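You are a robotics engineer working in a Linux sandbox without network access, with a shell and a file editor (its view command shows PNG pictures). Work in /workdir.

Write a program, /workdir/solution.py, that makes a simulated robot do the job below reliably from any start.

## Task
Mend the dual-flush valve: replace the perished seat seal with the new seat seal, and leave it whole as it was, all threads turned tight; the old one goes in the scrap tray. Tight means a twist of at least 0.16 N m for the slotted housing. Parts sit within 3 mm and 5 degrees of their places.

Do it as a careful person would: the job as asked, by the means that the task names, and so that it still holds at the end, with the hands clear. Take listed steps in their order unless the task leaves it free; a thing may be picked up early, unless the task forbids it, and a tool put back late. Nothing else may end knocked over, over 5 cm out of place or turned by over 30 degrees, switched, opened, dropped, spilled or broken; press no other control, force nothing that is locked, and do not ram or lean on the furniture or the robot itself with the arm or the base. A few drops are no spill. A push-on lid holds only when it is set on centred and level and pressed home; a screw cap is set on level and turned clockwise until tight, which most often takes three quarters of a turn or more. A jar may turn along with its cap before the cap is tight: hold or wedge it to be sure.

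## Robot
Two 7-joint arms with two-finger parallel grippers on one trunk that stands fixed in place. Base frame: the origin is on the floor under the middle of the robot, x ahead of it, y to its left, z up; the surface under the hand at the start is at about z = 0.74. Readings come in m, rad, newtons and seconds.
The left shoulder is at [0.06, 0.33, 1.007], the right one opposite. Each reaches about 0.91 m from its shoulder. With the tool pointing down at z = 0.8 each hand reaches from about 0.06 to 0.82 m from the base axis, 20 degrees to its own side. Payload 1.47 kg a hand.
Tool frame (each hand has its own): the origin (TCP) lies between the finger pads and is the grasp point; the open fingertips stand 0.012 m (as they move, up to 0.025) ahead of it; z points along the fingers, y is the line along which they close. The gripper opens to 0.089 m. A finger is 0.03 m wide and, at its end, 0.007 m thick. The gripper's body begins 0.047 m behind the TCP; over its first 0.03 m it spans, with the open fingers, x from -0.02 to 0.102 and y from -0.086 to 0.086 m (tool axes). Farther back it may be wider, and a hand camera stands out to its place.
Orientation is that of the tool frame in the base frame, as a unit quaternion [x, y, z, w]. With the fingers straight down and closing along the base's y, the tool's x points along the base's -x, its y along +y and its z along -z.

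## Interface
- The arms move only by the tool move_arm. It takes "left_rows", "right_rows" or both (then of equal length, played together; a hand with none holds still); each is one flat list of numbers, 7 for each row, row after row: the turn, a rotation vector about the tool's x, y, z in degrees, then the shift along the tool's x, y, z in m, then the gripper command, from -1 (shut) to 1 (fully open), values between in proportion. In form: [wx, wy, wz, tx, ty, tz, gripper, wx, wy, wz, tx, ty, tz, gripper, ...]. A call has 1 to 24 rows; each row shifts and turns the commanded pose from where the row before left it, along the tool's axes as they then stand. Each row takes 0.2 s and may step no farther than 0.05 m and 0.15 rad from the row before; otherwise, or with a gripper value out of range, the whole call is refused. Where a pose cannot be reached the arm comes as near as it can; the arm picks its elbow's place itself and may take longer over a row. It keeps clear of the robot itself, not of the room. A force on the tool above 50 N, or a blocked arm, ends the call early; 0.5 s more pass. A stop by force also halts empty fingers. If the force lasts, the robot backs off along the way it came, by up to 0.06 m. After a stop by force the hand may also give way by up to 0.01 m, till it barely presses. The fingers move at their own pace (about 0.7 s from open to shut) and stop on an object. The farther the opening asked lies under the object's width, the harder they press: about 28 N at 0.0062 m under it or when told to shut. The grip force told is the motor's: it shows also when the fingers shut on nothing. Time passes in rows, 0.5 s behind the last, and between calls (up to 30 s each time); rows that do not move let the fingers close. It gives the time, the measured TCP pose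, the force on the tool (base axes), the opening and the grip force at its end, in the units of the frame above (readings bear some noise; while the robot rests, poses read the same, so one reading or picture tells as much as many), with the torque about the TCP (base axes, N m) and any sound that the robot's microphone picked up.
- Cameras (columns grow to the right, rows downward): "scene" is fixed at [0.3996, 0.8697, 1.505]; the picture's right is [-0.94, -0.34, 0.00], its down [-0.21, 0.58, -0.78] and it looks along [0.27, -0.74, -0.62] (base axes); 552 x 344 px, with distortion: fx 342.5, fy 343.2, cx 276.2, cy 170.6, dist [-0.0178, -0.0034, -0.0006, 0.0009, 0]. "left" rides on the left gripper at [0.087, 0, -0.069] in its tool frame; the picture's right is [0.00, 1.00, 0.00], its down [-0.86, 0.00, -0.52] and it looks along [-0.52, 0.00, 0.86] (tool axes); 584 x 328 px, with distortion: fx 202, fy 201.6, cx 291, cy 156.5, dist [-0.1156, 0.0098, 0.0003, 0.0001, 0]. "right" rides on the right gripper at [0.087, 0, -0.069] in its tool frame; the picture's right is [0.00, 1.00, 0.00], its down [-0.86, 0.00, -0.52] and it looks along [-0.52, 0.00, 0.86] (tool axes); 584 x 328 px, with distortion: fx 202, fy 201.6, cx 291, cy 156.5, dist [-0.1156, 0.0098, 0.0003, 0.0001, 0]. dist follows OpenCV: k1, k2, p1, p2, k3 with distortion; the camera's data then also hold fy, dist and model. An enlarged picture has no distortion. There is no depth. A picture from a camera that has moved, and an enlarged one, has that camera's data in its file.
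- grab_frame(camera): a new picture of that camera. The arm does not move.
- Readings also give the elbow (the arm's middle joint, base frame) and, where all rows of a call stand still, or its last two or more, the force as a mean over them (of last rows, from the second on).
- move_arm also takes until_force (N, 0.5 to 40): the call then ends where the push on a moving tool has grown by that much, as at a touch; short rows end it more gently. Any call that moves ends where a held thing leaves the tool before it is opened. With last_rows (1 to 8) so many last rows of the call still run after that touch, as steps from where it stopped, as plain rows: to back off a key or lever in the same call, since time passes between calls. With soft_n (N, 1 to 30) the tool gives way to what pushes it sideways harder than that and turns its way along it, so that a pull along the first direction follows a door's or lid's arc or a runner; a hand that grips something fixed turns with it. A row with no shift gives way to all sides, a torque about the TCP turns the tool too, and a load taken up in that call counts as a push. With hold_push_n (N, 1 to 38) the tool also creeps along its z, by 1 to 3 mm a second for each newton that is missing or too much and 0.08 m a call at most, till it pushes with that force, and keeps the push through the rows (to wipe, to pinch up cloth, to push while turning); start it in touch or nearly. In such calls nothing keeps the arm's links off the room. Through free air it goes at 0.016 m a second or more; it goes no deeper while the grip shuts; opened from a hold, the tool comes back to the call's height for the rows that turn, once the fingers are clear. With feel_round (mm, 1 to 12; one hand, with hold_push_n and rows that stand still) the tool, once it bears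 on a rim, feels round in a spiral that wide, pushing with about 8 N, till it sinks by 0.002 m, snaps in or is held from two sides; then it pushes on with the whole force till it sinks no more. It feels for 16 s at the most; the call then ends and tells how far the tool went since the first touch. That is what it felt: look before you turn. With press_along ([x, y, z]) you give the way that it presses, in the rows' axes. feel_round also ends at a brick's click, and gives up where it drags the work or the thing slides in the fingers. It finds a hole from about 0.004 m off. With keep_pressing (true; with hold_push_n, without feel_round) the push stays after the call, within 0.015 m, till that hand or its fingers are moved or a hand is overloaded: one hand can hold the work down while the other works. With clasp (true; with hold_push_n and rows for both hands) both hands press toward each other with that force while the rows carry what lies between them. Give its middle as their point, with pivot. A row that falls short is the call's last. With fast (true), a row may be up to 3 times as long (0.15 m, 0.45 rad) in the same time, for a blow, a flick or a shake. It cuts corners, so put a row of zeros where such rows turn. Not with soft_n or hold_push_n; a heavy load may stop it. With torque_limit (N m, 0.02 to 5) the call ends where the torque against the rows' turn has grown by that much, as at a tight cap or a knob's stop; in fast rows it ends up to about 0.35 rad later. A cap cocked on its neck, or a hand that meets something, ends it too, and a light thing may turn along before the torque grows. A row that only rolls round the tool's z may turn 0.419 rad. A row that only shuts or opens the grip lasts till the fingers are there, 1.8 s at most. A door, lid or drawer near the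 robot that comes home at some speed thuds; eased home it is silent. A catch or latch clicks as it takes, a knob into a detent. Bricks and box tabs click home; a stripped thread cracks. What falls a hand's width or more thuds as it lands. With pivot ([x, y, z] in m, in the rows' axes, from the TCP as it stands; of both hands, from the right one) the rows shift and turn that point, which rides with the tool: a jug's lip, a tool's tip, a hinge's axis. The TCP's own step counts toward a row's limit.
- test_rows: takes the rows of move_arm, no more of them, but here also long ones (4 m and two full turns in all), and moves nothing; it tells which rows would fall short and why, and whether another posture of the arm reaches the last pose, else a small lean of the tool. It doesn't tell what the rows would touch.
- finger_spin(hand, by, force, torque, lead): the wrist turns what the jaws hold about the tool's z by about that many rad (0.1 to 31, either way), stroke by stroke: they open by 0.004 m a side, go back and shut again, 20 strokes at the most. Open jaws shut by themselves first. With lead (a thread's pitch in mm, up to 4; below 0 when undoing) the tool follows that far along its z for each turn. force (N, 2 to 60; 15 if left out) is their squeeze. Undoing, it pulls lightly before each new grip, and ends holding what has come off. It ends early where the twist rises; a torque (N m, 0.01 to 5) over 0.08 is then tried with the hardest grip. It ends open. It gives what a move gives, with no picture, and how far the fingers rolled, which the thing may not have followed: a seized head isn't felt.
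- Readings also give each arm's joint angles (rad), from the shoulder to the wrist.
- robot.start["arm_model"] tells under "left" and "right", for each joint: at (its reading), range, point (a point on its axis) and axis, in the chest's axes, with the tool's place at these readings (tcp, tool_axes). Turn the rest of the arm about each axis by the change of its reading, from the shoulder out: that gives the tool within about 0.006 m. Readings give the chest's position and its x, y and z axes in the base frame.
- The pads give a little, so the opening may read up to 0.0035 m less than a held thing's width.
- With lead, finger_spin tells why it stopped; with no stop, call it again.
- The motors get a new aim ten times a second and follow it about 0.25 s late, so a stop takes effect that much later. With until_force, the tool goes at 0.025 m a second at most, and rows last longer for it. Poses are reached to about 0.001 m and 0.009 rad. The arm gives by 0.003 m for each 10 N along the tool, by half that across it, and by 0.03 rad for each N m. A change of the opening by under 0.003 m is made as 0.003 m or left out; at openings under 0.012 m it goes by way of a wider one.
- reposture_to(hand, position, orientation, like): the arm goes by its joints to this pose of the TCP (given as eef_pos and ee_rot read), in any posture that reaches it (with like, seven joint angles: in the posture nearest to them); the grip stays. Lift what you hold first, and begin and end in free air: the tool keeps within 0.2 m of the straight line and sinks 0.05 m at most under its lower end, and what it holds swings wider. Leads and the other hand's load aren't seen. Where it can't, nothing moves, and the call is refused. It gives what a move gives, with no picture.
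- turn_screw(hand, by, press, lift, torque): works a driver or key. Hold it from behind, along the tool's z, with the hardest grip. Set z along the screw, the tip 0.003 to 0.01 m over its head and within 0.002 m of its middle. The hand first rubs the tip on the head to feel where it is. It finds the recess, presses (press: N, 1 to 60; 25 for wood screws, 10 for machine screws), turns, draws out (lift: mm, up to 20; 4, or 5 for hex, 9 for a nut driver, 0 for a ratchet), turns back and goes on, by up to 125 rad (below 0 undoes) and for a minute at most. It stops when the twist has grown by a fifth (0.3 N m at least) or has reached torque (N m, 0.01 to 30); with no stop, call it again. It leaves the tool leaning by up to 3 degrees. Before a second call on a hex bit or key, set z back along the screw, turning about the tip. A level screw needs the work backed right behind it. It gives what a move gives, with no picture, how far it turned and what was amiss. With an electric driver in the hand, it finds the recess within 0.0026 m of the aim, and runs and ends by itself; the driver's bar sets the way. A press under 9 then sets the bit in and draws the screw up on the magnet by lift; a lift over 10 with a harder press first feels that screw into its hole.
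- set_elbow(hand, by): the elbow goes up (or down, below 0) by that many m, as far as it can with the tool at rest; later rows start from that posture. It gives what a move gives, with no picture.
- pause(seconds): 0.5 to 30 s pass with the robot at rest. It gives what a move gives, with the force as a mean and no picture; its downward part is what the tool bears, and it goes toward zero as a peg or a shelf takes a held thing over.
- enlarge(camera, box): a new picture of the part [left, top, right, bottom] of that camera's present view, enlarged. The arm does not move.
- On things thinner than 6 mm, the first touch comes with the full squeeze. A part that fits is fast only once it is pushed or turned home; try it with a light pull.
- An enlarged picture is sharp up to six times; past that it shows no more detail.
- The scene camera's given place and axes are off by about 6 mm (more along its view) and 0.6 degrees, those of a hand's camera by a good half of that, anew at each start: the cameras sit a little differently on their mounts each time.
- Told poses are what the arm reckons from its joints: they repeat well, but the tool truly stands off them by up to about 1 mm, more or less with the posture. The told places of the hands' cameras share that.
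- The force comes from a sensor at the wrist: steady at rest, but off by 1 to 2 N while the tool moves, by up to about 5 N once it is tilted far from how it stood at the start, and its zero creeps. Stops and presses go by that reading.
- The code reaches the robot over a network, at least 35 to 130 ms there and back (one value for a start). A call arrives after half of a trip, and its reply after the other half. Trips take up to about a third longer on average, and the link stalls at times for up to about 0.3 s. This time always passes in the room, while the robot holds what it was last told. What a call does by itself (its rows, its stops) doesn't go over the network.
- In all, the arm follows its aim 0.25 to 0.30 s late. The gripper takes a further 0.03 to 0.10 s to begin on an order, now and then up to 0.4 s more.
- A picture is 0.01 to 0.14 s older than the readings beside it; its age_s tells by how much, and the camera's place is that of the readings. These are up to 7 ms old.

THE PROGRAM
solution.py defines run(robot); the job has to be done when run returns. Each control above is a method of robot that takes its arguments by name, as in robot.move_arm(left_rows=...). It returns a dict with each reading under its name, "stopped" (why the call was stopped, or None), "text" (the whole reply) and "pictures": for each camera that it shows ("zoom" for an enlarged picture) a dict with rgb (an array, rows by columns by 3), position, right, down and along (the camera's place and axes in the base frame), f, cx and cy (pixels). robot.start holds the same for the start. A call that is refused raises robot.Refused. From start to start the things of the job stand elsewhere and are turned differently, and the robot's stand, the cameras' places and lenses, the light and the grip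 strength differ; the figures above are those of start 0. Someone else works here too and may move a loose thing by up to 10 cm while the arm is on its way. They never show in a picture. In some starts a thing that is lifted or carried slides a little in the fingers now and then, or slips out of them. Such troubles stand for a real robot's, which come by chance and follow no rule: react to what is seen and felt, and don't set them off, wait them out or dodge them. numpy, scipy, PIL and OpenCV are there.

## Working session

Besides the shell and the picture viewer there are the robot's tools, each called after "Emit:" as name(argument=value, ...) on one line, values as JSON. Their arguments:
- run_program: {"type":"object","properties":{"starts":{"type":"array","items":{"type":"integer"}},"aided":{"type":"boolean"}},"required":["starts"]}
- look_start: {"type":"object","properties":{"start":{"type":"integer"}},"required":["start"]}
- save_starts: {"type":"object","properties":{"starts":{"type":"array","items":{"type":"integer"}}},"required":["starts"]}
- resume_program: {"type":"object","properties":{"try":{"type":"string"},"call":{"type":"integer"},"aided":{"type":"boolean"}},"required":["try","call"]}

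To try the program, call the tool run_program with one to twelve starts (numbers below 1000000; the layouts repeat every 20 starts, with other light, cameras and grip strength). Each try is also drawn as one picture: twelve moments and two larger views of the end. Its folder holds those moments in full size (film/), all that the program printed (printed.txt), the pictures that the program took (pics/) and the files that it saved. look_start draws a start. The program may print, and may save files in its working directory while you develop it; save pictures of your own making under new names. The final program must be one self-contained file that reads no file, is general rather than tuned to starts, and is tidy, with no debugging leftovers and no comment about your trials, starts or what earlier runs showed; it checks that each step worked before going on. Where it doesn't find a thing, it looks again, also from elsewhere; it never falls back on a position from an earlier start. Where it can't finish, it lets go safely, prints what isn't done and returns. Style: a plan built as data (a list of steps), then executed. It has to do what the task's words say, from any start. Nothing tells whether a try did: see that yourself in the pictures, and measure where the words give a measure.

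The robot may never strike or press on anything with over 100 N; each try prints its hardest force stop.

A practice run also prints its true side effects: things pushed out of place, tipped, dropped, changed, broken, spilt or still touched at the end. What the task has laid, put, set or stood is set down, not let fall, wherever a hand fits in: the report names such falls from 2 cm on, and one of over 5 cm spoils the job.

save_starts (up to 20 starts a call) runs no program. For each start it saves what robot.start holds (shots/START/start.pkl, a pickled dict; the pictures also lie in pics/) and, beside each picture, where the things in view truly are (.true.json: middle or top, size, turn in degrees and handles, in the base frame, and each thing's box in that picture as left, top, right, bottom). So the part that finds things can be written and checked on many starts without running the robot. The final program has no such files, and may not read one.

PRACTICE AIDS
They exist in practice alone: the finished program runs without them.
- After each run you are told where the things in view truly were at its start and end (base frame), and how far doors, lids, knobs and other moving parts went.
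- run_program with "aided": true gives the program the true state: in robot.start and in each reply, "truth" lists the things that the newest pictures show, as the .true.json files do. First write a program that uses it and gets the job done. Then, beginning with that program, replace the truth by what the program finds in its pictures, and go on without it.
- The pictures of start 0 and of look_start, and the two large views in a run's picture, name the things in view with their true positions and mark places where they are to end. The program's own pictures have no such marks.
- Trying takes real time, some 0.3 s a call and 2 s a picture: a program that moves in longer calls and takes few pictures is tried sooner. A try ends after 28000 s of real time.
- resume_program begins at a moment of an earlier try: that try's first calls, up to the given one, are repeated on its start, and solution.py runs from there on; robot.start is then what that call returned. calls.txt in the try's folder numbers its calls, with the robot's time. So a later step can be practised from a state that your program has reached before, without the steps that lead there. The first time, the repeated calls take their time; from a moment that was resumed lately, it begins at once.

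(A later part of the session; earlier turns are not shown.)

Emit:
run_program(starts=[112,107,110,111,113], aided=true)

```text
start 112: the program ran to its end; ended at 777 s after 522 calls; force stops 0; side effects: none; picture: runs/048_start112/film.png
truly, at the start (base frame, m): new seat seal middle [0.623, 0.573, 0.76], turned -108.0 degrees; stop collar middle [0.61, 0.26, 0.934], turned -90.0 degrees; slotted housing middle [0.61, 0.26, 0.865], turned -90.0 degrees; top cap middle [0.61, 0.26, 0.974], turned -90.0 degrees; scrap top [0.673, 0.004, 0.744], turned -80.0 degrees
truly, at the end (base frame, m): lift disc middle [0.61, 0.261, 0.837], turned -90.0 degrees; stop collar middle [0.61, 0.26, 0.934], turned -91.0 degrees; slotted housing middle [0.61, 0.26, 0.865], turned -64.0 degrees; top cap middle [0.61, 0.26, 0.974], turned -90.0 degrees; perished seat seal middle [0.667, 0.007, 0.748], turned -97.0 degrees; scrap top [0.674, 0.003, 0.744], turned -80.0 degrees
Trouble while trying to lay the perished seal in the scrap tray: stopped in row 7 (left hand): the held thing left the tool; the commanded pose is now the measured one
The valve is mended.

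start 107: the program ran to its end; ended at 965 s after 646 calls; force stops 0; side effects: none; picture: runs/048_start107/film.png
truly, at the start (base frame, m): new seat seal middle [0.642, 0.372, 0.76], turned -82.0 degrees; stop collar middle [0.61, 0.06, 0.934], turned -90.0 degrees; slotted housing middle [0.61, 0.06, 0.865], turned -90.0 degrees; top cap middle [0.61, 0.06, 0.974], turned -90.0 degrees; scrap top [0.657, -0.233, 0.744], turned -59.0 degrees
truly, at the end (base frame, m): new seat seal middle [0.609, 0.06, 0.825], turned -76.0 degrees; lift disc middle [0.609, 0.06, 0.837], turned -89.0 degrees; stop collar middle [0.61, 0.06, 0.934], turned 86.0 degrees; slotted housing middle [0.61, 0.06, 0.865], turned -70.0 degrees; top cap middle [0.61, 0.06, 0.974], turned -93.0 degrees; perished seat seal middle [0.648, -0.234, 0.748], turned -114.0 degrees; scrap top [0.658, -0.233, 0.744], turned -59.0 degrees
Trouble while trying to take off the ballast ring: stopped in row 15 (left hand): the held thing left the tool; the commanded pose is now the measured one
Trouble while trying to fit the new seal: stopped in row 1 (left hand): the held thing left the tool; the commanded pose is now the measured one
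Trouble while trying to fit the new seal: something is in the hand's way
Trouble while getting clear: something is in the hand's way
Trouble while trying to fit the float: the half-flush float isn't where it seemed to be
The valve is mended.

start 110: the program ran to its end; ended at 1063 s after 691 calls; force stops 0; side effects: none; picture: runs/048_start110/film.png
truly, at the start (base frame, m): new seat seal middle [0.651, 0.123, 0.76], turned -93.0 degrees; stop collar middle [0.66, -0.19, 0.934], turned -90.0 degrees; slotted housing middle [0.66, -0.19, 0.865], turned -90.0 degrees; top cap middle [0.66, -0.19, 0.974], turned -90.0 degrees; scrap top [0.672, -0.462, 0.744], turned -83.0 degrees
truly, at the end (base frame, m): new seat seal middle [0.659, -0.19, 0.825], turned -118.0 degrees; stop collar middle [0.66, -0.189, 0.934], turned -90.0 degrees; slotted housing middle [0.66, -0.19, 0.865], turned -64.0 degrees; top cap middle [0.66, -0.19, 0.974], turned -89.0 degrees; perished seat seal middle [0.664, -0.459, 0.748], turned -111.0 degrees; scrap top [0.673, -0.462, 0.744], turned -83.0 degrees
Trouble while trying to fit the lift disc: stopped in row 7 (right hand): the held thing left the tool; the commanded pose is now the measured one
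Trouble while trying to fit the lift disc: the lift disc isn't where it seemed to be
Trouble while trying to fit the lift disc: the lift disc isn't where it seemed to be
Trouble while trying to fit the lift disc: the lift disc isn't where it seemed to be
Trouble while trying to fit the lift disc: the lift disc isn't where it seemed to be
The valve is mended.

start 111: the program ran to its end; ended at 979 s after 648 calls; force stops 0; side effects: none; picture: runs/048_start111/film.png
truly, at the start (base frame, m): new seat seal middle [0.625, 0.311, 0.76], turned -71.0 degrees; stop collar middle [0.61, 0.06, 0.934], turned -90.0 degrees; slotted housing middle [0.61, 0.06, 0.865], turned -90.0 degrees; top cap middle [0.61, 0.06, 0.974], turned -90.0 degrees; scrap top [0.628, -0.193, 0.744], turned -88.0 degrees
truly, at the end (base frame, m): new seat seal middle [0.611, 0.06, 0.825], turned -82.0 degrees; lift disc middle [0.611, 0.06, 0.837], turned -90.0 degrees; stop collar middle [0.61, 0.061, 0.934], turned -90.0 degrees; slotted housing middle [0.61, 0.06, 0.865], turned -70.0 degrees; top cap middle [0.61, 0.06, 0.974], turned 169.0 degrees; perished seat seal middle [0.619, -0.198, 0.748], turned -112.0 degrees; scrap top [0.628, -0.194, 0.744], turned -88.0 degrees
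Trouble while trying to take off the top cap: stopped in row 5 (left hand): the held thing left the tool; the commanded pose is now the measured one
Trouble while trying to fit the new seal: stopped in row 3 (left hand): the held thing left the tool; the commanded pose is now the measured one
Trouble while trying to fit the new seal: something is in the hand's way
The valve is mended.

start 113: the program ran to its end; ended at 695 s after 459 calls; force stops 0; side effects: none; picture: runs/048_start113/film.png
truly, at the start (base frame, m): new seat seal middle [0.723, 0.448, 0.76], turned -121.0 degrees; stop collar middle [0.71, 0.16, 0.934], turned -90.0 degrees; slotted housing middle [0.71, 0.16, 0.865], turned -90.0 degrees; top cap middle [0.71, 0.16, 0.974], turned -90.0 degrees; scrap top [0.703, -0.156, 0.744], turned -112.0 degrees
truly, at the end (base frame, m): new seat seal middle [0.71, 0.161, 0.825], turned -146.0 degrees; lift disc middle [0.711, 0.16, 0.837], turned -90.0 degrees; stop collar middle [0.71, 0.159, 0.934], turned -90.0 degrees; slotted housing middle [0.71, 0.16, 0.865], turned -73.0 degrees; top cap middle [0.71, 0.16, 0.974], turned -89.0 degrees; perished seat seal middle [0.695, -0.158, 0.748], turned -112.0 degrees; scrap top [0.703, -0.155, 0.744], turned -112.0 degrees
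The valve is mended.
```

```bash
cd /workdir; ls dev; ls runs | tail -5; wc -l dev/p1.py dev/p2.py dev/final_v1.py
```

```text
br.pkl
br.py
br2.py
br3.py
br4.py
br5.py
br6.py
cache.pkl
cache.py
calls.py
collect.py
e1.py
e10.py
e11.py
e2.py
e3.py
e4.py
e5.py
e6.py
e7.py
e8.py
e9.py
ep.py
final_v1.py
fl.py
g1.py
gc.pkl
jo.py
joints.py
lib.py
lm.py
logmont.py
main.py
mk.sh
mkd.sh
mkr.py
mkx.py
mont.py
moved.py
off.py
p1.py
p1_v1.py
p1_v2.py
p1_v3.py
p1_v5.py
p2.py
p2_v1.py
p2_v2.py
p2_v3.py
p2_v4.py
p2_v5.py
rs.pkl
rs.py
rs2.py
seat.py
sl.py
slides.py
snap.py
snd.py
st.py
sub.py
t1.py
t10.py
t11.py
t12.py
t13.py
t14.py
t15.py
t2.py
t3.py
t4.py
t5.py
t6.py
t7.py
t8.py
t9.py
v1.py
v2.py
v3.py
v4.py
v5.py
v6.py
v7.py
v8.py
vis.py
wrap.py
x1.py
x10.py
x11.py
x2.py
x3.py
x4.py
x5.py
x6.py
x7.py
x8.py
x9.py
xh.py
048_start107
048_start110
048_start111
048_start112
048_start113
   496 dev/p1.py
  1161 dev/p2.py
  1657 dev/final_v1.py
  3314 total
```

```bash
cd /workdir; cat dev/p1.py
```

```text
"""Mend a dual-flush valve: strip it, swap its seat seal and build it up again.

Every loose part is a ring or a cup on the valve's upright tube. The hand carries each one leaning
forward and pinched near the fingers' lowest corner, so that the gripper's body passes the tube
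and its camera sees the part side on. Parts are found by colour and then measured by laying their
outlines on the edges of the picture. Only the housing's thread is worked from above.
"""
import functools
import math
from dataclasses import dataclass, field

import cv2
import numpy as np
from scipy.ndimage import gaussian_filter1d
from scipy.spatial.transform import Rotation

# ---------------------------------------------------------------- geometry

UP = np.array([0.0, 0.0, 1.0])
UPSIDE_DOWN = np.diag([-1.0, 1.0, -1.0])


def unit(v):
    return v / np.maximum(np.linalg.norm(v, axis=-1, keepdims=True), 1e-12)


def spin(rotvec):
    return Rotation.from_rotvec(rotvec).as_matrix()


def ramp(x, zero, one):
    return np.clip((x - zero) / (one - zero), 0.0, 1.0)


def apart(a, b):
    """The distance between places, heights left aside."""
    return np.linalg.norm((np.asarray(a) - b)[..., :2], axis=-1)


def at_height(points, z):
    moved = np.array(points, float)
    moved[..., 2] = z
    return moved


def turned(yaw):
    """A turn about the vertical (degrees), or one for each of several angles."""
    return spin(np.multiply.outer(np.radians(yaw), UP))


def tool_axes(yaw, lean):
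    """The fingers point down, leaning forward by lean towards the heading yaw (degrees)."""
    return turned(yaw) @ spin([0, -math.radians(lean), 0]) @ UPSIDE_DOWN


def level_axes(axes):
    """Ahead, sideways and up, for a tool whose fingers close level."""
    side = unit(axes[:, 1] * [1, 1, 0])
    return np.column_stack([np.cross(side, UP), side, UP])


def lattice(*spans):
    """All combinations of the (first, last, step) spans, one to a row."""
    ticks = [np.arange(first, last + step / 2, step) for first, last, step in spans]
    return np.stack(np.meshgrid(*ticks, indexing="ij"), -1).reshape(-1, len(spans))


@dataclass
class Fix:
    """Where a thing is: its origin, its axes, and the share of its edges that a picture bears out."""
    base: np.ndarray
    axes: np.ndarray = field(default_factory=lambda: np.eye(3))
    quality: float = 0.0
    points: int = 0         # on those edges

    @property
    def axis(self):
        return self.axes[:, 2]

    @property
    def tilt(self):
        return math.degrees(math.acos(np.clip(self.axis[2], -1, 1)))

    @property
    def on_end(self):
        return abs(self.axis[2]) > 0.96


def best_of(fixes, least):
    """The best of the fixes that are better than least; None if there is none."""
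    return max((fix for fix in fixes if fix and fix.quality > least), key=lambda fix: fix.quality, default=None)


@dataclass(frozen=True)
class Shape:
    """Coaxial drums (radius, bottom, top, rounding below, rounding above).

    A rounding of None marks an end that runs on into something else and so has no edge.
    Given the radii of the bores at both ends, it shows the edges within its outline too."""
    drums: tuple
    bores: tuple = ()

    @property
    def radius(self):
        return max(drum[0] for drum in self.drums)

    @property
    def height(self):
        return max(drum[2] for drum in self.drums)

    def middle(self, fix):
        return fix.base + self.height / 2 * fix.axis

    def sole(self, axis):
        """How far its lowest point lies under its middle when its axis points this way."""
        across = math.sqrt(max(0.0, 1 - axis[2] ** 2))
        return max(drum[0] * across + (self.height / 2 - level) * axis[2] for drum in self.drums for level in drum[1:3])

    def footing(self, fix):
        """The point under its middle, at the height of its lowest point."""
        return self.middle(fix) - self.sole(fix.axis) * UP

    def resting(self, footing, axes):
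        """Its base when it rests on this footing."""
        return footing + self.sole(axes[:, 2]) * UP - self.height / 2 * axes[:, 2]

    def edges(self, base, axes, eye, count=14):
        """Points on the outline seen from eye, their tangents, their outward sides, which are in sight."""
        axis, base = axes[:, 2], np.asarray(base, float)[..., None, :]
        height = np.sum((eye - base) * axis, -1, keepdims=True)
        across = eye - base - height * axis
        span = np.maximum(np.linalg.norm(across, axis=-1, keepdims=True), 1e-9)
        near, side = across / span, np.cross(axis, across / span)
        steps = ((np.arange(count) + 0.5) / count)[:, None]
        found = []

        def radial(angle):
            return np.cos(angle) * near + np.sin(angle) * side

        def add(points, tangents, outward, swell=0.0):
            normals = unit(np.cross(tangents, points - eye))
            normals *= np.where(np.sum(normals * outward, -1, keepdims=True) < 0, -1, 1)
            found.append((points + swell * normals, tangents + 0 * points, normals))

        for radius, low, high, soft_low, soft_high in self.drums:
            limb = np.arccos(np.minimum(radius / span, 1.0))
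            near_arc, far_arc = (2 * steps - 1) * limb, limb + steps * 2 * (np.pi - limb)
            for level, soft, sign in ((low, soft_low, -1), (high, soft_high, 1)):
                if soft is not None:
                    facing = (height - level) * sign / span
                    out = radial(np.where(facing > 0, far_arc, near_arc))
                    add(base + (radius - soft) * out + (level - sign * soft) * axis,
                        np.cross(axis, out), out + sign * axis, soft)
                    if self.bores and soft < 0.001 and np.all(facing > 0.2):
                        out = radial(near_arc)
                        rim = base + (radius - soft / 2) * out + (level - sign * soft / 2) * axis
                        add(rim, np.cross(axis, out), out)
            if high - low > 0.002:
                levels = np.linspace(low + (soft_low or 0), high - (soft_high or 0),
                                     2 + min(count, int((high - low) * count / 0.04)))
                for out in (radial(limb), radial(-limb)):
                    add(base + radius * out + (levels[1:, None] + levels[:-1, None]) / 2 * axis, axis, out)
        for bore, level, sign in zip(self.bores, (0.0, self.height), (-1, 1)):
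            if bore and np.all((height - level) * sign > 0.2 * span):
                out = radial(np.concatenate([steps, steps + 1]) * np.pi)
                add(base + bore * out + level * axis, np.cross(axis, out), -out)
        points, tangents, normals = (np.concatenate(group, -2) for group in zip(*found))
        return points, tangents, normals, ~self.hides(points + 0.0005 * normals - base, axis, eye - base)

    def hides(self, points, axis, eye):
        """Which of the points one of the drums hides from eye."""
        hidden = np.zeros(points.shape[:-1], bool)
        if len(self.drums) == 1:
            return hidden
        rays = eye - points
        rise, level = rays @ axis + 1e-12, points @ axis
        flat_points, flat_rays = points - level[..., None] * axis, rays - rise[..., None] * axis
        closest = -np.sum(flat_points * flat_rays, -1) / np.sum(flat_rays ** 2, -1)
        for radius, low, high, soft_low, soft_high in self.drums:
            soft = 0.3 * max(soft_low or 0, soft_high or 0)
            ends = (np.array([low + soft, high - soft]) - level[..., None]) / rise[..., None]
            enter, leave = np.maximum(ends.min(-1), 0), ends.max(-1)
            within = flat_points + np.clip(closest, enter, leave)[..., None] * flat_rays
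            hidden |= (leave > enter) & (np.linalg.norm(within, axis=-1) < radius - soft)
        return hidden


@dataclass(frozen=True)
class Squashed:
    """A rubber shape pressed to a share of its width along its y."""
    shape: Shape
    share: float

    def edges(self, base, axes, eye, count=14):
        stretch = axes @ np.diag([self.share ** -0.5, self.share, 1]) @ axes.T
        origin, undo = np.asarray(base)[..., None, :], np.linalg.inv(stretch)
        points, tangents, normals, seen = self.shape.edges(base, axes, origin + (eye - origin) @ undo, count)
        return origin + (points - origin) @ stretch, unit(tangents @ stretch), unit(normals @ undo), seen


class OpenFingers:
    """The straight edges of the wide open fingers as their own camera sees them, in the tool's axes."""
    # Each edge of the finger on the +y side: its two ends and its outward side, in mm.
    LINES = np.array([[[14.5, 52.6, 9.0], [14.5, 52.6, -3.5], [0, 1, 0]],
                      [[14.5, 53.4, -7.0], [14.5, 53.4, -16.0], [0, 1, 0]],
                      [[14.5, 47.2, 10.7], [14.5, 50.7, 10.7], [0, 0, 1]],
                      [[10.0, 44.75, 10.8], [-10.0, 44.75, 10.8], [0, -1, 0]],
                      [[-14.5, 44.4, 6.0], [-14.5, 44.4, -22.0], [0, -1, 0]]]) / 1000

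    def edges(self, base, axes, eye, count=10):
        lines = np.concatenate([self.LINES, self.LINES * [1, -1, 1]]) @ axes.T
        first, last, outward = np.repeat(lines, count, 0).transpose(1, 0, 2)
        steps = np.tile(np.linspace(0, 1, count), len(lines))[:, None]
        points = np.asarray(base)[..., None, :] + first + steps * (last - first)
        normals = unit(np.cross(last - first, points - eye))
        normals *= np.where(np.sum(normals * outward, -1, keepdims=True) < 0, -1, 1)
        return points, unit(last - first) + 0 * points, normals, np.ones(points.shape[:-1], bool)


# ---------------------------------------------------------------- pictures

GAMMA = 2.2
# Each colour: its hue's middle and half width (degrees), its least and most saturation.
COLOURS = {"blue": (217, 20, 0.40, 2.0), "yellow": (48, 14, 0.45, 2.0), "green": (132, 25, 0.34, 2.0),
           "red": (2, 11, 0.42, 2.0), "orange": (16, 9, 0.45, 2.0), "brown": (35, 25, 0.18, 0.72)}


def hsv(rgb):
    return np.moveaxis(cv2.cvtColor((rgb / 255).astype(np.float32), cv2.COLOR_RGB2HSV), -1, 0)


def sample(image, uv):
    """The image's values at an array of pixel places."""
    flat = uv.reshape(-1, 2).astype(np.float32)
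    padded = np.resize(flat, (len(flat) // 1024 + 1, 1024, 2))
    values = cv2.remap(image, padded, None, cv2.INTER_LINEAR, borderMode=cv2.BORDER_REPLICATE)
    return values.reshape(-1, *image.shape[2:])[:len(flat)].reshape(uv.shape[:-1] + image.shape[2:])


class View:
    """A picture, with the place and the axes (right, down, along) of its camera."""

    def __init__(self, picture, eye=None, axes=None):
        self.picture, self.rgb = picture, picture["rgb"].astype(np.float32)
        self.eye = np.array(picture["position"]) if eye is None else eye
        self.axes = np.column_stack([picture[k] for k in ("right", "down", "along")]) if axes is None else axes
        self.focal = np.array([picture["f"], picture.get("fy", picture["f"])])
        self.middle = np.array([picture["cx"], picture["cy"]])
        self.lens = picture.get("dist", np.zeros(5))
        self.size = np.array(self.rgb.shape[1::-1])
        self.grain = max(1.0, picture["f"] / 260)  # pixels to the finest step worth looking at
        self.smooth = cv2.GaussianBlur(self.rgb, (0, 0), 0.6 * self.grain)
        self.tint = functools.lru_cache(self.tint)

    def project(self, points):
        local = (np.asarray(points) - self.eye) @ self.axes
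        x, y = np.moveaxis(local[..., :2] / np.maximum(local[..., 2:], 1e-3), -1, 0)
        k1, k2, p1, p2, k3 = self.lens
        r2 = np.minimum(x * x + y * y, 6.0)
        k = 1 + r2 * (k1 + r2 * (k2 + r2 * k3))
        bent = [x * k + 2 * p1 * x * y + p2 * (r2 + 2 * x * x), y * k + 2 * p2 * x * y + p1 * (r2 + 2 * y * y)]
        return np.stack(bent, -1) * self.focal + self.middle

    def shows(self, uv, margin=2):
        return np.all((uv >= margin) & (uv <= self.size - 1 - margin), axis=-1)

    def tint(self, colour):
        """How well each pixel suits a colour, from 0 to 1."""
        hue, saturation, value = hsv(self.smooth)
        red, green, blue = np.moveaxis(np.log(self.smooth + 3), -1, 0)
        if colour == "brown":       # it is so dull that the colour cast has to be taken out first
            cast = np.clip(np.median((red - blue)[saturation <= max(0.4, saturation.min())]), -0.35, 0.3)
            hue, saturation, value = hsv(self.smooth * np.exp([-cast / 2, 0, cast / 2]))
        if colour in ("grey", "table"):
            greenness = green - (red + blue) / 2
            bare = (greenness > 0.1) & (saturation < 0.33) & (value > 0.18)
            usual = float(np.median(greenness[bare])) if bare.mean() > 0.05 else 0.16
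            likeness = (ramp(greenness, usual - 0.035, usual - 0.085) * ramp(greenness, -0.12, -0.06)
                        if colour == "grey" else ramp(np.abs(greenness - usual), 0.09, 0.06))
            return likeness * ramp(saturation, 0.38, 0.3) * ramp(value, 0.12, 0.2)
        middle, width, least, most = COLOURS[colour]
        return (ramp(np.abs((hue - middle + 180) % 360 - 180), width + 3, width - 3) * ramp(value, 0.02, 0.06)
                * ramp(saturation, least - 0.08, least + 0.08) * ramp(saturation, most + 0.05, most - 0.05))


def match(view, shape, colour, bases, axes=np.eye(3), slack=0.002):
    """The one of the bases at which the shape stands out best, by colour or else by plain contrast."""
    image, scores = view.tint(colour) if colour else view.smooth, []

    def change(points, way):
        return sample(image, view.project(points - slack * way)) - sample(image, view.project(points + slack * way))

    for some in np.array_split(bases, len(bases) // 1500 + 1):
        points, tangents, normals, seen = shape.edges(some, axes, view.eye, 8)
        step = change(points, normals)
        if not colour:
            step = ramp(np.linalg.norm(step, axis=-1) - np.linalg.norm(change(points, tangents), axis=-1), 4, 30)
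        counted = seen & view.shows(view.project(points + slack * normals))
        scores.append(np.sum(step * counted, -1) / np.maximum(counted.sum(-1), 0.7 * seen.sum(-1) + 1e-6))
    scores = np.concatenate(scores)
    close = (scores > scores.max() - 0.03) & (np.linalg.norm(bases - bases[scores.argmax()], axis=1) < 4 * slack)
    return Fix(bases[close].mean(0), axes, float(scores.max()))


def feel_edges(view, points, tangents, reach):
    """For each model point: its pixel, its normal, how far along that the picture's edge lies, its weight."""
    uv = view.project(points)
    along = unit(view.project(points + 1e-4 * tangents) - uv)
    out = along[:, ::-1] * [1, -1]
    steps = np.arange(-int(2 * reach + 8), int(2 * reach + 8) + 1) * 0.5
    grid = steps[None, :, None, None] * out[:, None, None] + np.array([[-1], [0], [1]]) * along[:, None, None]
    profile = sample(view.rgb, uv[:, None, None] + view.grain * grid).mean(2)
    # An edge is chosen as the eye would see it, but placed in linear light, where blur doesn't shift it.
    strength, sharp = (2 * np.linalg.norm(gaussian_filter1d(values, 1.4, axis=1, order=1), axis=-1)
                       for values in (profile, (profile / 255) ** GAMMA))
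    peaks = (strength >= np.roll(strength, 1, 1)) & (strength > np.roll(strength, -1, 1)) & (np.abs(steps) <= reach)
    merit = peaks * np.sqrt(strength) * np.exp(-0.5 * (steps / (0.6 * reach)) ** 2)
    each, best = np.arange(len(uv)), np.clip(merit.argmax(1), 2, len(steps) - 3)
    weight = ramp(strength[each, best], 1.5, 6.0) * (merit.max(1) > 0)
    best += np.argmax([sharp[each, best + k] for k in (-1, 0, 1)], 0) - 1
    before, peak, after = (sharp[each, best + k] for k in (-1, 0, 1))
    fine = np.clip(0.5 * (before - after) / np.minimum(before - 2 * peak + after, -1e-9), -0.7, 0.7)
    return uv, out, steps[best] + 0.5 * fine, weight


def fit(view, shape, guess, shifts, turns=(0, 0, 0), prior=None):
    """Shift and turn a shape until its edges lie on those of the picture.

    shifts (m) and turns (degrees) tell how far it may lie from the prior, along the prior's axes."""
    prior = prior or guess
    spread = np.maximum(np.r_[shifts, np.radians(turns)], 1e-7)
    frame, base, axes = prior.axes, guess.base, guess.axes
    for reach in (4, 3, 2.5, 2, 1.5, 1.5):
        points, tangents, _, seen = shape.edges(base, axes, view.eye)
        seen &= view.shows(view.project(points), 3 * view.grain)
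        if seen.sum() < 10:
            return Fix(base, axes)
        points = points[seen]
        uv, out, miss, weight = feel_edges(view, points, tangents[seen], reach)
        moves = list(frame.T) + [np.cross(turn, points - base) for turn in frame.T]
        slope = np.stack([np.sum((view.project(points + 1e-5 * move) - uv) * out, -1) for move in moves], -1)
        slope *= spread / (1e-5 * view.grain)
        twist = Rotation.from_matrix(axes @ frame.T).as_rotvec()
        off, step = np.r_[(base - prior.base) @ frame, twist @ frame] / spread, np.zeros(6)
        for width in np.array([0.7, 0.45, 0.3, 0.25]) * reach:
            trust = weight / (1 + ((miss - slope @ step) / width) ** 2) ** 2
            step = np.linalg.solve(slope.T @ (slope * trust[:, None]) + np.eye(6), slope.T @ (trust * miss) - off)
        base, axes = base + frame @ (step * spread)[:3], spin(frame @ (step * spread)[3:]) @ axes
    lengths = np.sort(np.linalg.norm(uv[:, None] - uv, axis=-1), axis=1)[:, 1:3].mean(1)
    quality = np.average(weight * (np.abs(miss - slope @ step) < 0.8), weights=lengths)
    return Fix(base, axes, float(quality), len(points))


def best_fit(view, shape, guess, shifts, turns=(0, 0, 0), prior=None):
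    """The best of several fits begun a little apart, since a highlight can draw one astray."""
    nudges = np.array([[0, 0, 0], [0, 0, 0.002], [0, 0, -0.002], [0.003, 0, 0], [-0.003, 0, 0]])
    fits = [fit(view, shape, Fix(guess.base + guess.axes @ nudge, guess.axes), shifts, turns, prior or guess)
            for nudge in nudges]
    return max(fits, key=lambda found: found.quality - 0.03 * (found is not fits[0]))


# ---------------------------------------------------------------- the valve's parts

@dataclass(frozen=True)
class Part:
    name: str
    colour: str
    shape: Shape
    seat: float            # the height of its bottom on the valve, from the tube's top
    width: float           # where it is pinched
    pinch: float           # the height of the fingers' lowest corner over its bottom
    bores: tuple           # the radii of its openings below and on top
    grip: float = 0.0      # the opening asked for to hold it; the fingers shut fully on all but rubber
    rights: float = 16     # the tilt (degrees) from which it surely falls back on its bottom

    @property
    def opening(self):
        return 2 * self.shape.radius + 0.017

    @property
    def grey(self):
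        return self.colour == "grey"

    @property
    def rubber(self):
        return self.grip > 0

    @property
    def one_way(self):
        """Whether its ends differ, so that it can be upside down."""
        return len(self.shape.drums) > 1 or self.bores[0] != self.bores[1]

    @property
    def ends(self):
        """Its axes on either end, as far as they differ."""
        return [np.eye(3), UPSIDE_DOWN] if self.one_way else [np.eye(3)]

    def tilted(self, tilts, step):
        """Its axes at these tilts, pointing every way, as far as they differ (degrees)."""
        return [turned(yaw) @ spin([0, math.radians(tilt), 0]) for tilt in tilts for yaw in range(0, 360, step)
                if self.one_way or (tilt, yaw) < (90, 180)]

    @property
    def bored(self):
        return Shape(self.shape.drums, self.bores)

    def flipped(self, fix):
        """The pose with its ends changed over."""
        return Fix(fix.base + self.shape.height * fix.axis, fix.axes @ UPSIDE_DOWN, fix.quality)

    def leans(self, fix):
        """Whether it is tipped off its end or its side by enough to matter."""
        return abs((fix.tilt + 45) % 90 - 45) > min(10, 0.4 / self.shape.height)


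def drum(radius, height, rounding=0.0005):
    return Shape(((radius, 0.0, height, 0.0005, rounding),))


CAP = Part("top cap", "blue", drum(0.0155, 0.022, 0.003), -0.016, 0.031, 0.002, (0.0117, 0.0))
COLLAR = Part("stop collar", "yellow", drum(0.019, 0.018), -0.054, 0.038, 0.0015, (0.012, 0.012))
HOUSING = Part("slotted housing", "grey", Shape(((0.029, 0.034, 0.12, None, 0.0055), (0.0296, 0.0, 0.018, 0.0, None))),
               -0.169, 0.058, 0.078, (0.026, 0.0125))
RING = Part("ballast ring", "grey", drum(0.018, 0.012), -0.094, 0.036, 0.0015, (0.0125, 0.0125))
FLOAT = Part("half-flush float", "green", drum(0.0225, 0.04), -0.134, 0.045, 0.008, (0.012, 0.012))
DISC = Part("lift disc", "red", Shape(((0.023, 0.0, 0.006, 0.0005, 0.0005), (0.016, 0.006, 0.016, None, 0.0005))),
            -0.150, 0.032, 0.0075, (0.012, 0.012), rights=71)
OLD_SEAL = Part("perished seat seal", "brown", drum(0.024, 0.008), -0.158, 0.048, -0.006, (0.015, 0.015), 0.027)
NEW_SEAL = Part("new seat seal", "orange", drum(0.024, 0.008), -0.158, 0.048, -0.006, (0.015, 0.015), 0.034)

TUBE = Shape(((0.011, -0.03, 0.0, None, 0.0005),))
TUBE_MOUTH = Shape(TUBE.drums, (0.0, 0.009))
VALVE_HEAD = Shape(((0.0155, -0.016, 0.006, 0.0005, 0.003), (0.011, -0.036, -0.016, None, None),
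                    (0.019, -0.054, -0.036, 0.0005, 0.0005)))
RING_FACE = Shape(((0.018, 0.0115, 0.012, 0.0, 0.0),), (0.0, 0.0125))   # its sides only mirror their surroundings
TRAY = drum(0.07, 0.035, 0.003)

TABLE = 0.74
TUBE_HEIGHT = 0.239     # of its top over the table
PLATE = 0.018           # of the stand's plate
PEDESTAL = 0.016        # of the new seal's bottom
THREAD_PITCH = 0.0025
THREAD_TURN = 735       # degrees from tight to free
STROKE = 245            # degrees that the wrist turns the housing in one grip
TIGHT = 0.25            # N m


# ---------------------------------------------------------------- making out a lying part

def guess_at(view, part, footings, axes, slack):
    """The one of the footings on which a part with these axes stands out best."""
    shape, bases = part.shape, part.shape.resting(footings, axes)
    if len(bases) > 2000:
        radius, _, top = shape.drums[0][:3]
        probes = [axes @ [0, radius - 0.004, top - 0.002], shape.height / 2 * axes[:, 2] + (radius - 0.003) * UP]
        spots = view.project(bases[:, None] + probes)
        liking = np.max(sample(view.tint(part.colour), spots) * view.shows(spots), -1)
        bases = bases[np.argsort(-liking)[:int(np.clip(np.sum(liking > 0.3), 1, 16000))]]
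    if part is RING and abs(axes[2, 2]) > 0.8:
        return match(view, RING_FACE, None, bases, axes, 0.002)
    if part is RING and np.linalg.norm(view.eye - bases[0]) < 0.2:      # a low view shows the table in its face
        return match(view, part.bored, None, bases, axes, 0.002)
    return match(view, shape, part.colour, bases, axes, slack + 0.03 * shape.height * (abs(axes[2, 2]) < 0.99))


def guesses(view, part, footings, poses, slack):
    """A guess for each of the poses, the best first."""
    return sorted((guess_at(view, part, footings, axes, slack) for axes in poses), key=lambda fix: -fix.quality)


def best_pose(view, shape, resting, tipping, last):
    """The pose that the picture's edges bear out best, from guesses that may only turn and others that may tip too.

    One that points the same way as the last known pose has the benefit of the doubt."""
    def merit(fix):
        return fix.points * (fix.quality - 0.42) * (1.5 if fix.axis @ last.axis > 0.8 else 1.0)

    def best(starts, tips):
        fits = [best_fit(view, shape, guess, 0.006 - 0.003 * np.abs(guess.axes[2]),
                         [10, 10, 0] if tips else 8 * np.abs(guess.axes[2]))
                for guess in starts if guess.quality > 0.35]
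        return max(fits, key=merit, default=Fix(np.zeros(3)))

    rests = best(resting, False)
    leans = best(tipping, True) if rests.quality < 0.72 else rests
    return leans if not resting or leans.quality > max(rests.quality + 0.1, 0.78) else rests


def make_out(view, part, footings, last):
    """How a part lies on one of the footings; None if the view doesn't show it there."""
    ends = guesses(view, part, footings, part.ends, 0.002)
    sides = guesses(view, part, footings, part.tilted([90], 10), 0.002)
    sides = [guess for guess in sides if guess.quality > sides[0].quality - 0.1]
    aslant = guesses(view, part, footings, part.tilted([20, 40, 60, 120, 140, 160], 30), 0.002)[:4]
    found = best_pose(view, part.bored, ends + sides, aslant + sides[:2], last)
    return found if found.quality > 0.6 else None
```

```bash
cd /workdir; sed -n 1,420p dev/p2.py
```

```text
# ---------------------------------------------------------------- pinching

FULL_GAP = 0.0888
PAD = 0.015             # half a finger's width
WRIST = 0.247           # how far it lies behind the TCP
LEAN = 42               # degrees: the gripper's body clears the tube, and its camera the table
LEAN_RANGE = (-68, 45)  # between these the hand can bring its fingertips down on the table
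LEANS = (LEAN, -48, 32, 22, -30, 0)
SWING = 16              # degrees by which a hand heads outward, away from its wrist's stop
SWINGS = np.array([SWING, 8, 26, 36, 46, 58, 72, *range(90, 346, 15)])


def fingertips(gap):
    """How far the fingertips stand ahead of the TCP at this opening."""
    return float(np.interp(gap, [0.022, 0.036, 0.046, 0.058, 0.07, FULL_GAP],
                           [0.025, 0.0246, 0.0236, 0.0217, 0.019, 0.0123]))


def lowest_corner(axes, gap):
    """The height of the fingers' lowest corner over the TCP."""
    return axes[2, 2] * fingertips(gap) - abs(axes[2, 0]) * PAD


def hand_balls(gap):
    """Balls (x, y, z, radius) in the tool's axes that cover the fingers, the gripper's body and its camera."""
    tip, y = fingertips(gap), gap / 2
    half = np.array([[-0.01, y + 0.004, tip - 0.005, 0.006], [0.01, y + 0.004, tip - 0.005, 0.006],
                     [-0.009, y + 0.007, tip - 0.025, 0.008], [0.009, y + 0.007, tip - 0.025, 0.008],
                     [0.0, y + 0.012, -0.03, 0.016], [0.0, 0.055, -0.07, 0.026],
                     [0.087, 0.015, -0.076, 0.016], [0.087, 0.04, -0.076, 0.016],
                     [0.045, 0.015, -0.09, 0.02], [0.0, 0.015, -0.1, 0.036], [-0.037, 0.0, -0.095, 0.02],
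                     [0.0, 0.0, -0.17, 0.048]])
    return np.concatenate([half, half * [1, -1, 1, 1]])


def pinch_place(part, fix, axes, floor=0.0):
    """Where the TCP is when it pinches a part, the fingertips staying over the floor.

    A standing part is taken with the fingers' lowest corner. Any other is taken with the middle of the
    fingertips, short enough of its far end for the hand to stand it on that end."""
    height, tip, corner = part.shape.height, fingertips(part.width), lowest_corner(axes, part.width)
    if fix.tilt < 20:
        edge = np.clip(-axes[2, 0] / math.sin(math.radians(LEAN)), -1, 1) * PAD
        position = at_height(fix.base - axes @ [edge, 0, tip], fix.base[2] + part.pinch - corner)
    else:
        aslant, crosswise, along = fix.axis @ axes
        depth = min(part.pinch + 0.006 * abs(along) + PAD * abs(aslant), height + 0.002)
        level = height / 2 if abs(crosswise) > 0.7 else height - depth if along > 0.3 else depth
        position = fix.base + level * fix.axis - (tip - 0.006) * axes[:, 2]
    return at_height(position, max(position[2], floor + 0.001 - corner))


def standoff(part, fix, axes):
    """From where the hand pinches a part to where its camera sees the part whole."""
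    sole = part.shape.sole(fix.axis)
    if sole > 0.035 and abs(axes[2, 0]) > 0.1:
        return 0.01 * UP - 0.055 * unit(axes[:, 2] * [1, 1, 0])
    return (0.035 + sole / 2) * UP


def landing(part, axis):
    """The lean with which to set down a part whose axis points this way in the tool, and the part's tilt then.

    It is stood upright where the hand can lean that far, and else laid on its side."""
    if abs(axis[1]) > 0.7:
        return 20.0, 90.0
    upright = math.degrees(math.atan2(-axis[0], -axis[2]))
    lean = np.clip(upright, *LEAN_RANGE)
    if abs(upright - lean) <= part.rights:
        return lean, abs(upright - lean)
    sideways = upright - math.copysign(90, upright)
    lean = np.clip(sideways, *LEAN_RANGE)
    return lean, 90 + abs(sideways - lean)


@dataclass(frozen=True)
class Block:
    """Something to keep clear of: an upright square with this half side, grown all round by the radius."""
    place: Fix
    radius: float
    top: float
    half: float = 0.0
    hollow: bool = False

    def beside(self, points):
        """How far the points lie from it, heights left aside."""
        over = np.abs((points - self.place.base) @ self.place.axes[:, :2]) - self.half
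        distance = np.linalg.norm(np.maximum(over, 0), axis=-1) + np.minimum(over.max(-1), 0)
        return (np.abs(distance) if self.hollow else distance) - self.radius


def clearance(balls, blocks):
    """The least distance between any of the balls (x, y, z, radius) and any of the blocks."""
    gaps = [np.maximum(block.beside(balls[..., :3]), balls[..., 2] - block.top) - balls[..., 3] for block in blocks]
    return np.min(gaps, axis=(0, -1))


# ---------------------------------------------------------------- the arms

SWIFT, FAST, BRISK, SLOW = 0.0499, 0.04, 0.005, 0.0025      # m a row
REACH = 0.82            # from the shoulder, for the hand leaning forward
EASY_POSTURE = [1.2, -0.5, -0.45, 1.7, -0.25, 1.9, -2.4]
IN_REACH, OTHER_POSTURE = "every row is in reach", "another posture"


class Mishap(Exception):
    """Something went wrong that another try may put right."""


class Arm:
    """One arm with its gripper and camera. Moves are reckoned from where it last reported to be."""

    def __init__(self, robot, side):
        self.robot, self.side, self.reading = robot, side, robot.start
        self.outward = 1 if side == "left" else -1
        chest_axes = np.array(robot.start["chest axes"])
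        self.shoulder = robot.start["chest position"] + robot.start["arm_model"][side]["point"][0] @ chest_axes
        self.opening = FULL_GAP
        self.frame = robot.start["pictures"][side]
        told = View(self.frame)
        self.mount = self.axes.T @ (told.eye - self.position), self.axes.T @ told.axes

    def read(self, name):
        return np.array(self.reading[f"{self.side}_{name}"])

    @property
    def position(self):
        return self.read("eef_pos")

    @property
    def axes(self):
        return Rotation.from_quat(self.read("ee_rot")).as_matrix()

    @property
    def ahead(self):
        return level_axes(self.axes)[:, 0]

    @property
    def gap(self):
        return float(self.read("finger_gap"))

    @property
    def pressing(self):
        return self.read("gripper_force") > 0.45

    @property
    def twisted(self):
        """Whether the upper arm, the wrist or the hand is turned over from the easy posture."""
        _, _, upper_roll, _, wrist_roll, wrist_bend, hand_roll = self.read("joint angles")
        return max(upper_roll, wrist_roll, hand_roll) > 1 or wrist_roll < -1 and wrist_bend < 0.1

    def towards(self, points):
        return unit((points - self.shoulder) * [1, 1, 0])

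    def facing(self, points, lean, swing=SWING):
        x, y, _ = self.towards(points).T
        return tool_axes(np.degrees(np.arctan2(y, x)) + self.outward * swing, lean)

    def strain(self, *points):
        """How hard the worst of these places is to work at, as a distance from the shoulder."""
        distances = apart(points, self.shoulder)
        return max(*distances, *(1.17 - distances))

    def effort(self, positions, axes):
        """A cost for poses: off the easy heading, at a stretch, or so flat ahead that the wrist nears the table."""
        out, side, fingers = self.towards(positions), axes[..., 1], axes[..., 2]
        swing = self.outward * np.degrees(np.arctan2(-np.sum(side * out, -1), np.cross(out, side)[..., 2]))
        stretch = np.linalg.norm(positions - WRIST * fingers - self.shoulder, axis=-1)
        flatness = np.abs(np.sum(fingers * out, -1)) * ramp(fingers[..., 2], -0.6, -0.3)
        heading = 0.0001 * np.abs(swing - SWING) + 0.005 * (swing < 5)
        return np.where(stretch < 0.71, heading + 0.3 * np.maximum(stretch - 0.63, 0) + 0.06 * flatness, np.inf)

    def balls(self, gap, positions, axes):
        """Balls (x, y, z, radius) that cover the hand, the wrist and the forearm in these poses."""
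        hand, positions = hand_balls(gap), positions[..., None, :]
        wrist = positions - WRIST * axes[..., None, :, 2]
        forearm = wrist + 0.12 * unit(self.shoulder + 0.3 * UP - wrist)
        middles = np.concatenate([positions + hand[:, :3] @ np.swapaxes(axes, -1, -2), wrist, forearm], -2)
        return np.insert(middles, 3, np.append(hand[:, 3], [0.075, 0.06]), -1)

    def rows(self, stops, pace, turn_pace=0.13):
        rows, position, axes = [], self.position, self.axes
        for goal, goal_axes in stops:
            turn = Rotation.from_matrix(axes.T @ goal_axes).as_rotvec()
            count = max(1, math.ceil(max(np.linalg.norm(goal - position) / pace, np.linalg.norm(turn) / turn_pace)))
            for _ in range(count):
                rows.append([*np.degrees(turn / count), *((goal - position) @ axes / count)])
                axes = axes @ spin(turn / count)
            position = goal
        return rows

    def packed(self, rows):
        grip = min(1.0, 2 * self.opening / FULL_GAP - 1)
        return {f"{self.side}_rows": [float(number) for row in rows for number in (*row, grip)]}

    def verdict(self, *stops):
        return self.robot.test_rows(**self.packed(self.rows(stops, 1.0, 1.5)))["text"]

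    def reaches(self, *stops):
        return IN_REACH in self.verdict(*stops)

    def play(self, rows, **limit):
        """Run the rows; True if a limit ended them, or a report of a loss while the fingers still press on rubber."""
        for first in range(0, len(rows), 24):
            self.reading = self.robot.move_arm(**self.packed(rows[first:first + 24]), **limit)
            why = self.reading["stopped"]
            if why and limit and ("as was asked" in why or "torque" in why):
                return True
            if why and "left the tool" in why and self.opening and self.pressing:
                return True
            if why or "out of reach" in self.reading["text"]:
                raise Mishap(why or "a pose was out of reach")
        return False

    def move(self, *stops, pace=FAST):
        if self.play(self.rows(stops, pace)):
            self.play(self.rows(stops[-1:], pace))

    def shift(self, step, pace=FAST):
        self.move((self.position + step, self.axes), pace=pace)

    def feel(self, step, force, pace=BRISK):
        """Shift until done or until something pushes back with this force; True if something did."""
        return self.play(self.rows([(self.position + step, self.axes)], pace), until_force=force)

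    def creep(self, goal, force=6, pace=BRISK):
        """Go to a place close to things, along a way that should be free."""
        for _ in range(2):
            if not self.feel(goal - self.position, force, pace):
                return
        raise Mishap("something is in the hand's way")

    def roll(self, degrees, pace=20, lead=0.0, **limit):
        """Turn about the tool's z, advancing by lead for each turn; True if the limit ended it."""
        count = max(1, math.ceil(abs(degrees) / pace))
        return self.play([[0, 0, degrees / count, 0, 0, lead * degrees / count / 360]] * count, **limit)

    def wait(self, seconds):
        self.reading = self.robot.pause(seconds=seconds)

    def set_opening(self, opening):
        self.opening = opening
        for _ in range(3):
            self.reading = self.robot.move_arm(**self.packed([[0.0] * 6]))
            if "left the tool" not in (self.reading["stopped"] or ""):
                break

    def reposture(self, position, axes):
        """Go to a pose by the joints, in the easiest posture; False if there is no way there."""
        try:
            self.reading = self.robot.reposture_to(hand=self.side, position=position.tolist(), like=EASY_POSTURE,
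                                                   orientation=Rotation.from_matrix(axes).as_quat().tolist())
        except self.robot.Refused:
            return False
        return True

    def view(self, picture):
        eye, axes = self.mount
        return View(picture, self.position + self.axes @ eye, self.axes @ axes)

    def look(self, at=None, radius=None):
        """A whole picture, or an enlarged one of a ball of this radius round a point."""
        if at is not None:
            whole = self.view(self.frame)
            half = whole.size / whole.size[1] * whole.focal[0] * radius / max((at - whole.eye) @ whole.axes[:, 2], 0.05)
            if half[1] < 0.45 * whole.size[1]:
                half = np.maximum(half, whole.size / 12)
                middle = np.clip(whole.project(at), half, whole.size - half)
                box = [int(round(edge)) for edge in (*(middle - half), *(middle + half))]
                return self.view(self.robot.enlarge(camera=self.side, box=box)["pictures"]["zoom"])
        return self.view(self.robot.grab_frame(camera=self.side)["pictures"][self.side])

    def calibrate(self):
        """Learn how the camera truly sits from where it sees its own open fingers; True if it did."""
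        self.set_opening(FULL_GAP)
        eye, axes = self.mount
        picture = self.look(self.position + self.axes @ [0, 0, -0.003], 0.04).picture
        view, fingers = View(picture, eye, axes), OpenFingers()
        shifts = lattice((-0.0105, 0.0105, 0.0015), (-0.0105, 0.0105, 0.0015), (-0.015, 0.015, 0.0025)) @ axes.T
        guess = match(view, fingers, None, shifts, slack=0.001)
        found = fit(view, fingers, guess, [0.005] * 3, [0.35] * 3, Fix(np.zeros(3)))
        if found.quality > 0.7:
            self.mount = found.axes.T @ (eye - found.base), found.axes.T @ axes
        return found.quality > 0.7


# ---------------------------------------------------------------- the job

class Job:
    """What is known about the bench, and the actions that the plan is made of."""

    def __init__(self, robot):
        self.robot = robot
        self.arms = [Arm(robot, side) for side in ("left", "right")]
        self.arm = self.main = self.arms[0]
        self.calibrated = set()
        self.table = TABLE
        self.tube = self.plate = self.tray = self.board = None
        self.first_views = [View(robot.start["pictures"][camera]) for camera in ("left", "right", "scene")]
        self.on_tube = {part: part.seat for part in (CAP, COLLAR, HOUSING, RING, FLOAT, DISC, OLD_SEAL)}
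        self.lying = {}         # parts off the valve: where each was last seen
        self.held = self.hold = self.held_width = None  # the part in the hand, its pose in the tool, its width there
        self.spent = []         # the tool's axes in approaches that came to nothing
        self.balked = None      # the arm that last failed to get at a place
        self.misses = []        # places where a close look didn't show the part sought
        self.wound = 0.0        # degrees by which the wrist is rolled over the housing
        self.screwed = THREAD_TURN      # degrees by which the housing is screwed on

    # -------- getting about

    def safe_height(self):
        """The TCP's height at which the hand and what it holds pass over everything."""
        return self.table + TUBE_HEIGHT + 0.066 + (max(self.held.pinch, 0.0) if self.held else 0.0)

    def rise(self):
        if self.arm.position[2] < self.safe_height() - 0.005:
            self.arm.move((at_height(self.arm.position, self.safe_height()), self.arm.axes), pace=SWIFT)

    def above(self, positions):
        return at_height(positions, np.maximum(positions[..., 2], self.safe_height()))

    def arrive(self, position, axes):
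        """Go over everything to above a pose, in a posture that can go down to it; False if there is none."""
        arm, stops = self.arm, [(self.above(position), axes), (position, axes)]
        self.rise()
        verdict = arm.verdict(*stops)
        if OTHER_POSTURE in verdict or IN_REACH in verdict and arm.twisted and not self.held:
            self.untwist(position, axes)
            verdict = arm.verdict(*stops)
        if IN_REACH in verdict:
            arm.move(stops[0])
        return IN_REACH in verdict

    def travel(self, position, axes):
        if not self.arrive(position, axes):
            raise Mishap("the place is out of reach")

    def untwist(self, position, axes):
        """Go by the joints to well above a place, or short of it if it is far, in the arm's easiest posture."""
        arm = self.arm

        def aloft(position, axes):
            wrist = position - WRIST * axes[:, 2]
            back = max(apart(wrist, arm.shoulder) - 0.48, 0) * arm.towards(wrist)
            return at_height(position - back, self.safe_height() + 0.06), axes

        self.rise()
        if arm.reaches(aloft(arm.position, arm.axes)):
            arm.move(aloft(arm.position, arm.axes))
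        if not arm.reposture(*aloft(position, axes)):
            self.rest(arm)
            arm.reposture(*aloft(position, axes))
        if self.held and not self.holding():
            raise Mishap(f"the {self.held.name} has left the fingers")

    def descend(self, position):
        """Go above a place and straight down to it, gently from the height of the tallest loose part on."""
        arm, gentle = self.arm, position[2] + np.clip(self.table + 0.17 - position[2], 0.02, 0.13)
        gentle = max(gentle, self.safe_height() - 0.13) if self.held else gentle
        if arm.position[2] > gentle:
            arm.move((at_height(position, arm.position[2]), arm.axes), (at_height(position, gentle), arm.axes))
        arm.creep(position, 8)

    def rest(self, arm):
        """Put an arm away at its own side, untwisting it if that can be done."""
        position = at_height(arm.shoulder + [0.3, 0.1 * arm.outward, 0], self.table + 0.43)
        poses = [(position, arm.facing(position, lean, 25)) for lean in (0, LEAN)]
        if arm.position[2] < position[2] - 0.08:
            arm.move((at_height(arm.position, max(arm.position[2], self.safe_height())), arm.axes))
        if (arm.twisted or not arm.reaches(poses[0])) and arm.reposture(*poses[0]):
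            return
        for pose in poses:
            if arm.reaches(pose):
                arm.move(pose)
                return
        raise Mishap(f"the {arm.side} arm finds no way to its side")

    def use(self, arm):
        """Work with this arm from now on."""
        if arm is not self.arm:
            self.rest(self.arm)
            self.arm = arm
        for step in ([0, 0, 0], [-0.04, 0.05, 0], [0.08, 0.0, 0.0]):
            if arm not in self.calibrated:
                arm.shift(np.array(step) * [1, -arm.outward, 1])
                if arm.calibrate():
                    self.calibrated.add(arm)
        if arm not in self.calibrated:
            raise Mishap("the camera can't make out its own fingers")

    def use_best_for(self, *points):
        """Take the main arm if it reaches these places well, else the better one for all, else for the first."""
        def strain(arm, count=None):
            return arm.strain(*points[:count]) + 0.2 * (arm is self.balked)

        best = self.main if strain(self.main) < 0.78 else min(self.arms, key=strain)
        self.use(best if strain(best) < REACH else min(self.arms, key=lambda arm: strain(arm, 1)))

    def hover(self, point):
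        """Go to where the camera looks down on a point from the safe height; False if the arm can't."""
        arm = self.arm
        out, distance = arm.towards(point), apart(point, arm.shoulder)
        position = self.above(arm.shoulder * [1, 1, 0] + out * np.clip(distance - 0.1, 0.38, 0.62))
        slope = math.degrees(math.atan2(position[2] + 0.04 - point[2], (point - position) @ out + 0.1))
        return self.arrive(position, arm.facing(point, np.clip(76 - slope, 0, LEAN), 10))

    def overlook(self, point, radius=None):
        self.hover(point)
        return self.arm.look(point if radius else None, radius)

    def lookouts(self, around):
        """Views down on one point after the other, until the whole bench has been seen."""
        points = lattice((0.26, 0.74, 0.24), (-0.6, 0.6, 0.3), (self.table, self.table, 1))
        points = points[np.argsort(apart(points, around))]
        for arm in sorted(self.arms, key=lambda arm: arm is not self.arm)[:1 if self.held else 2]:
            for point in points[np.abs(apart(points, arm.shoulder) - 0.6) < 0.26]:
                self.use(arm)
                if self.hover(point):
                    yield arm.look()
```

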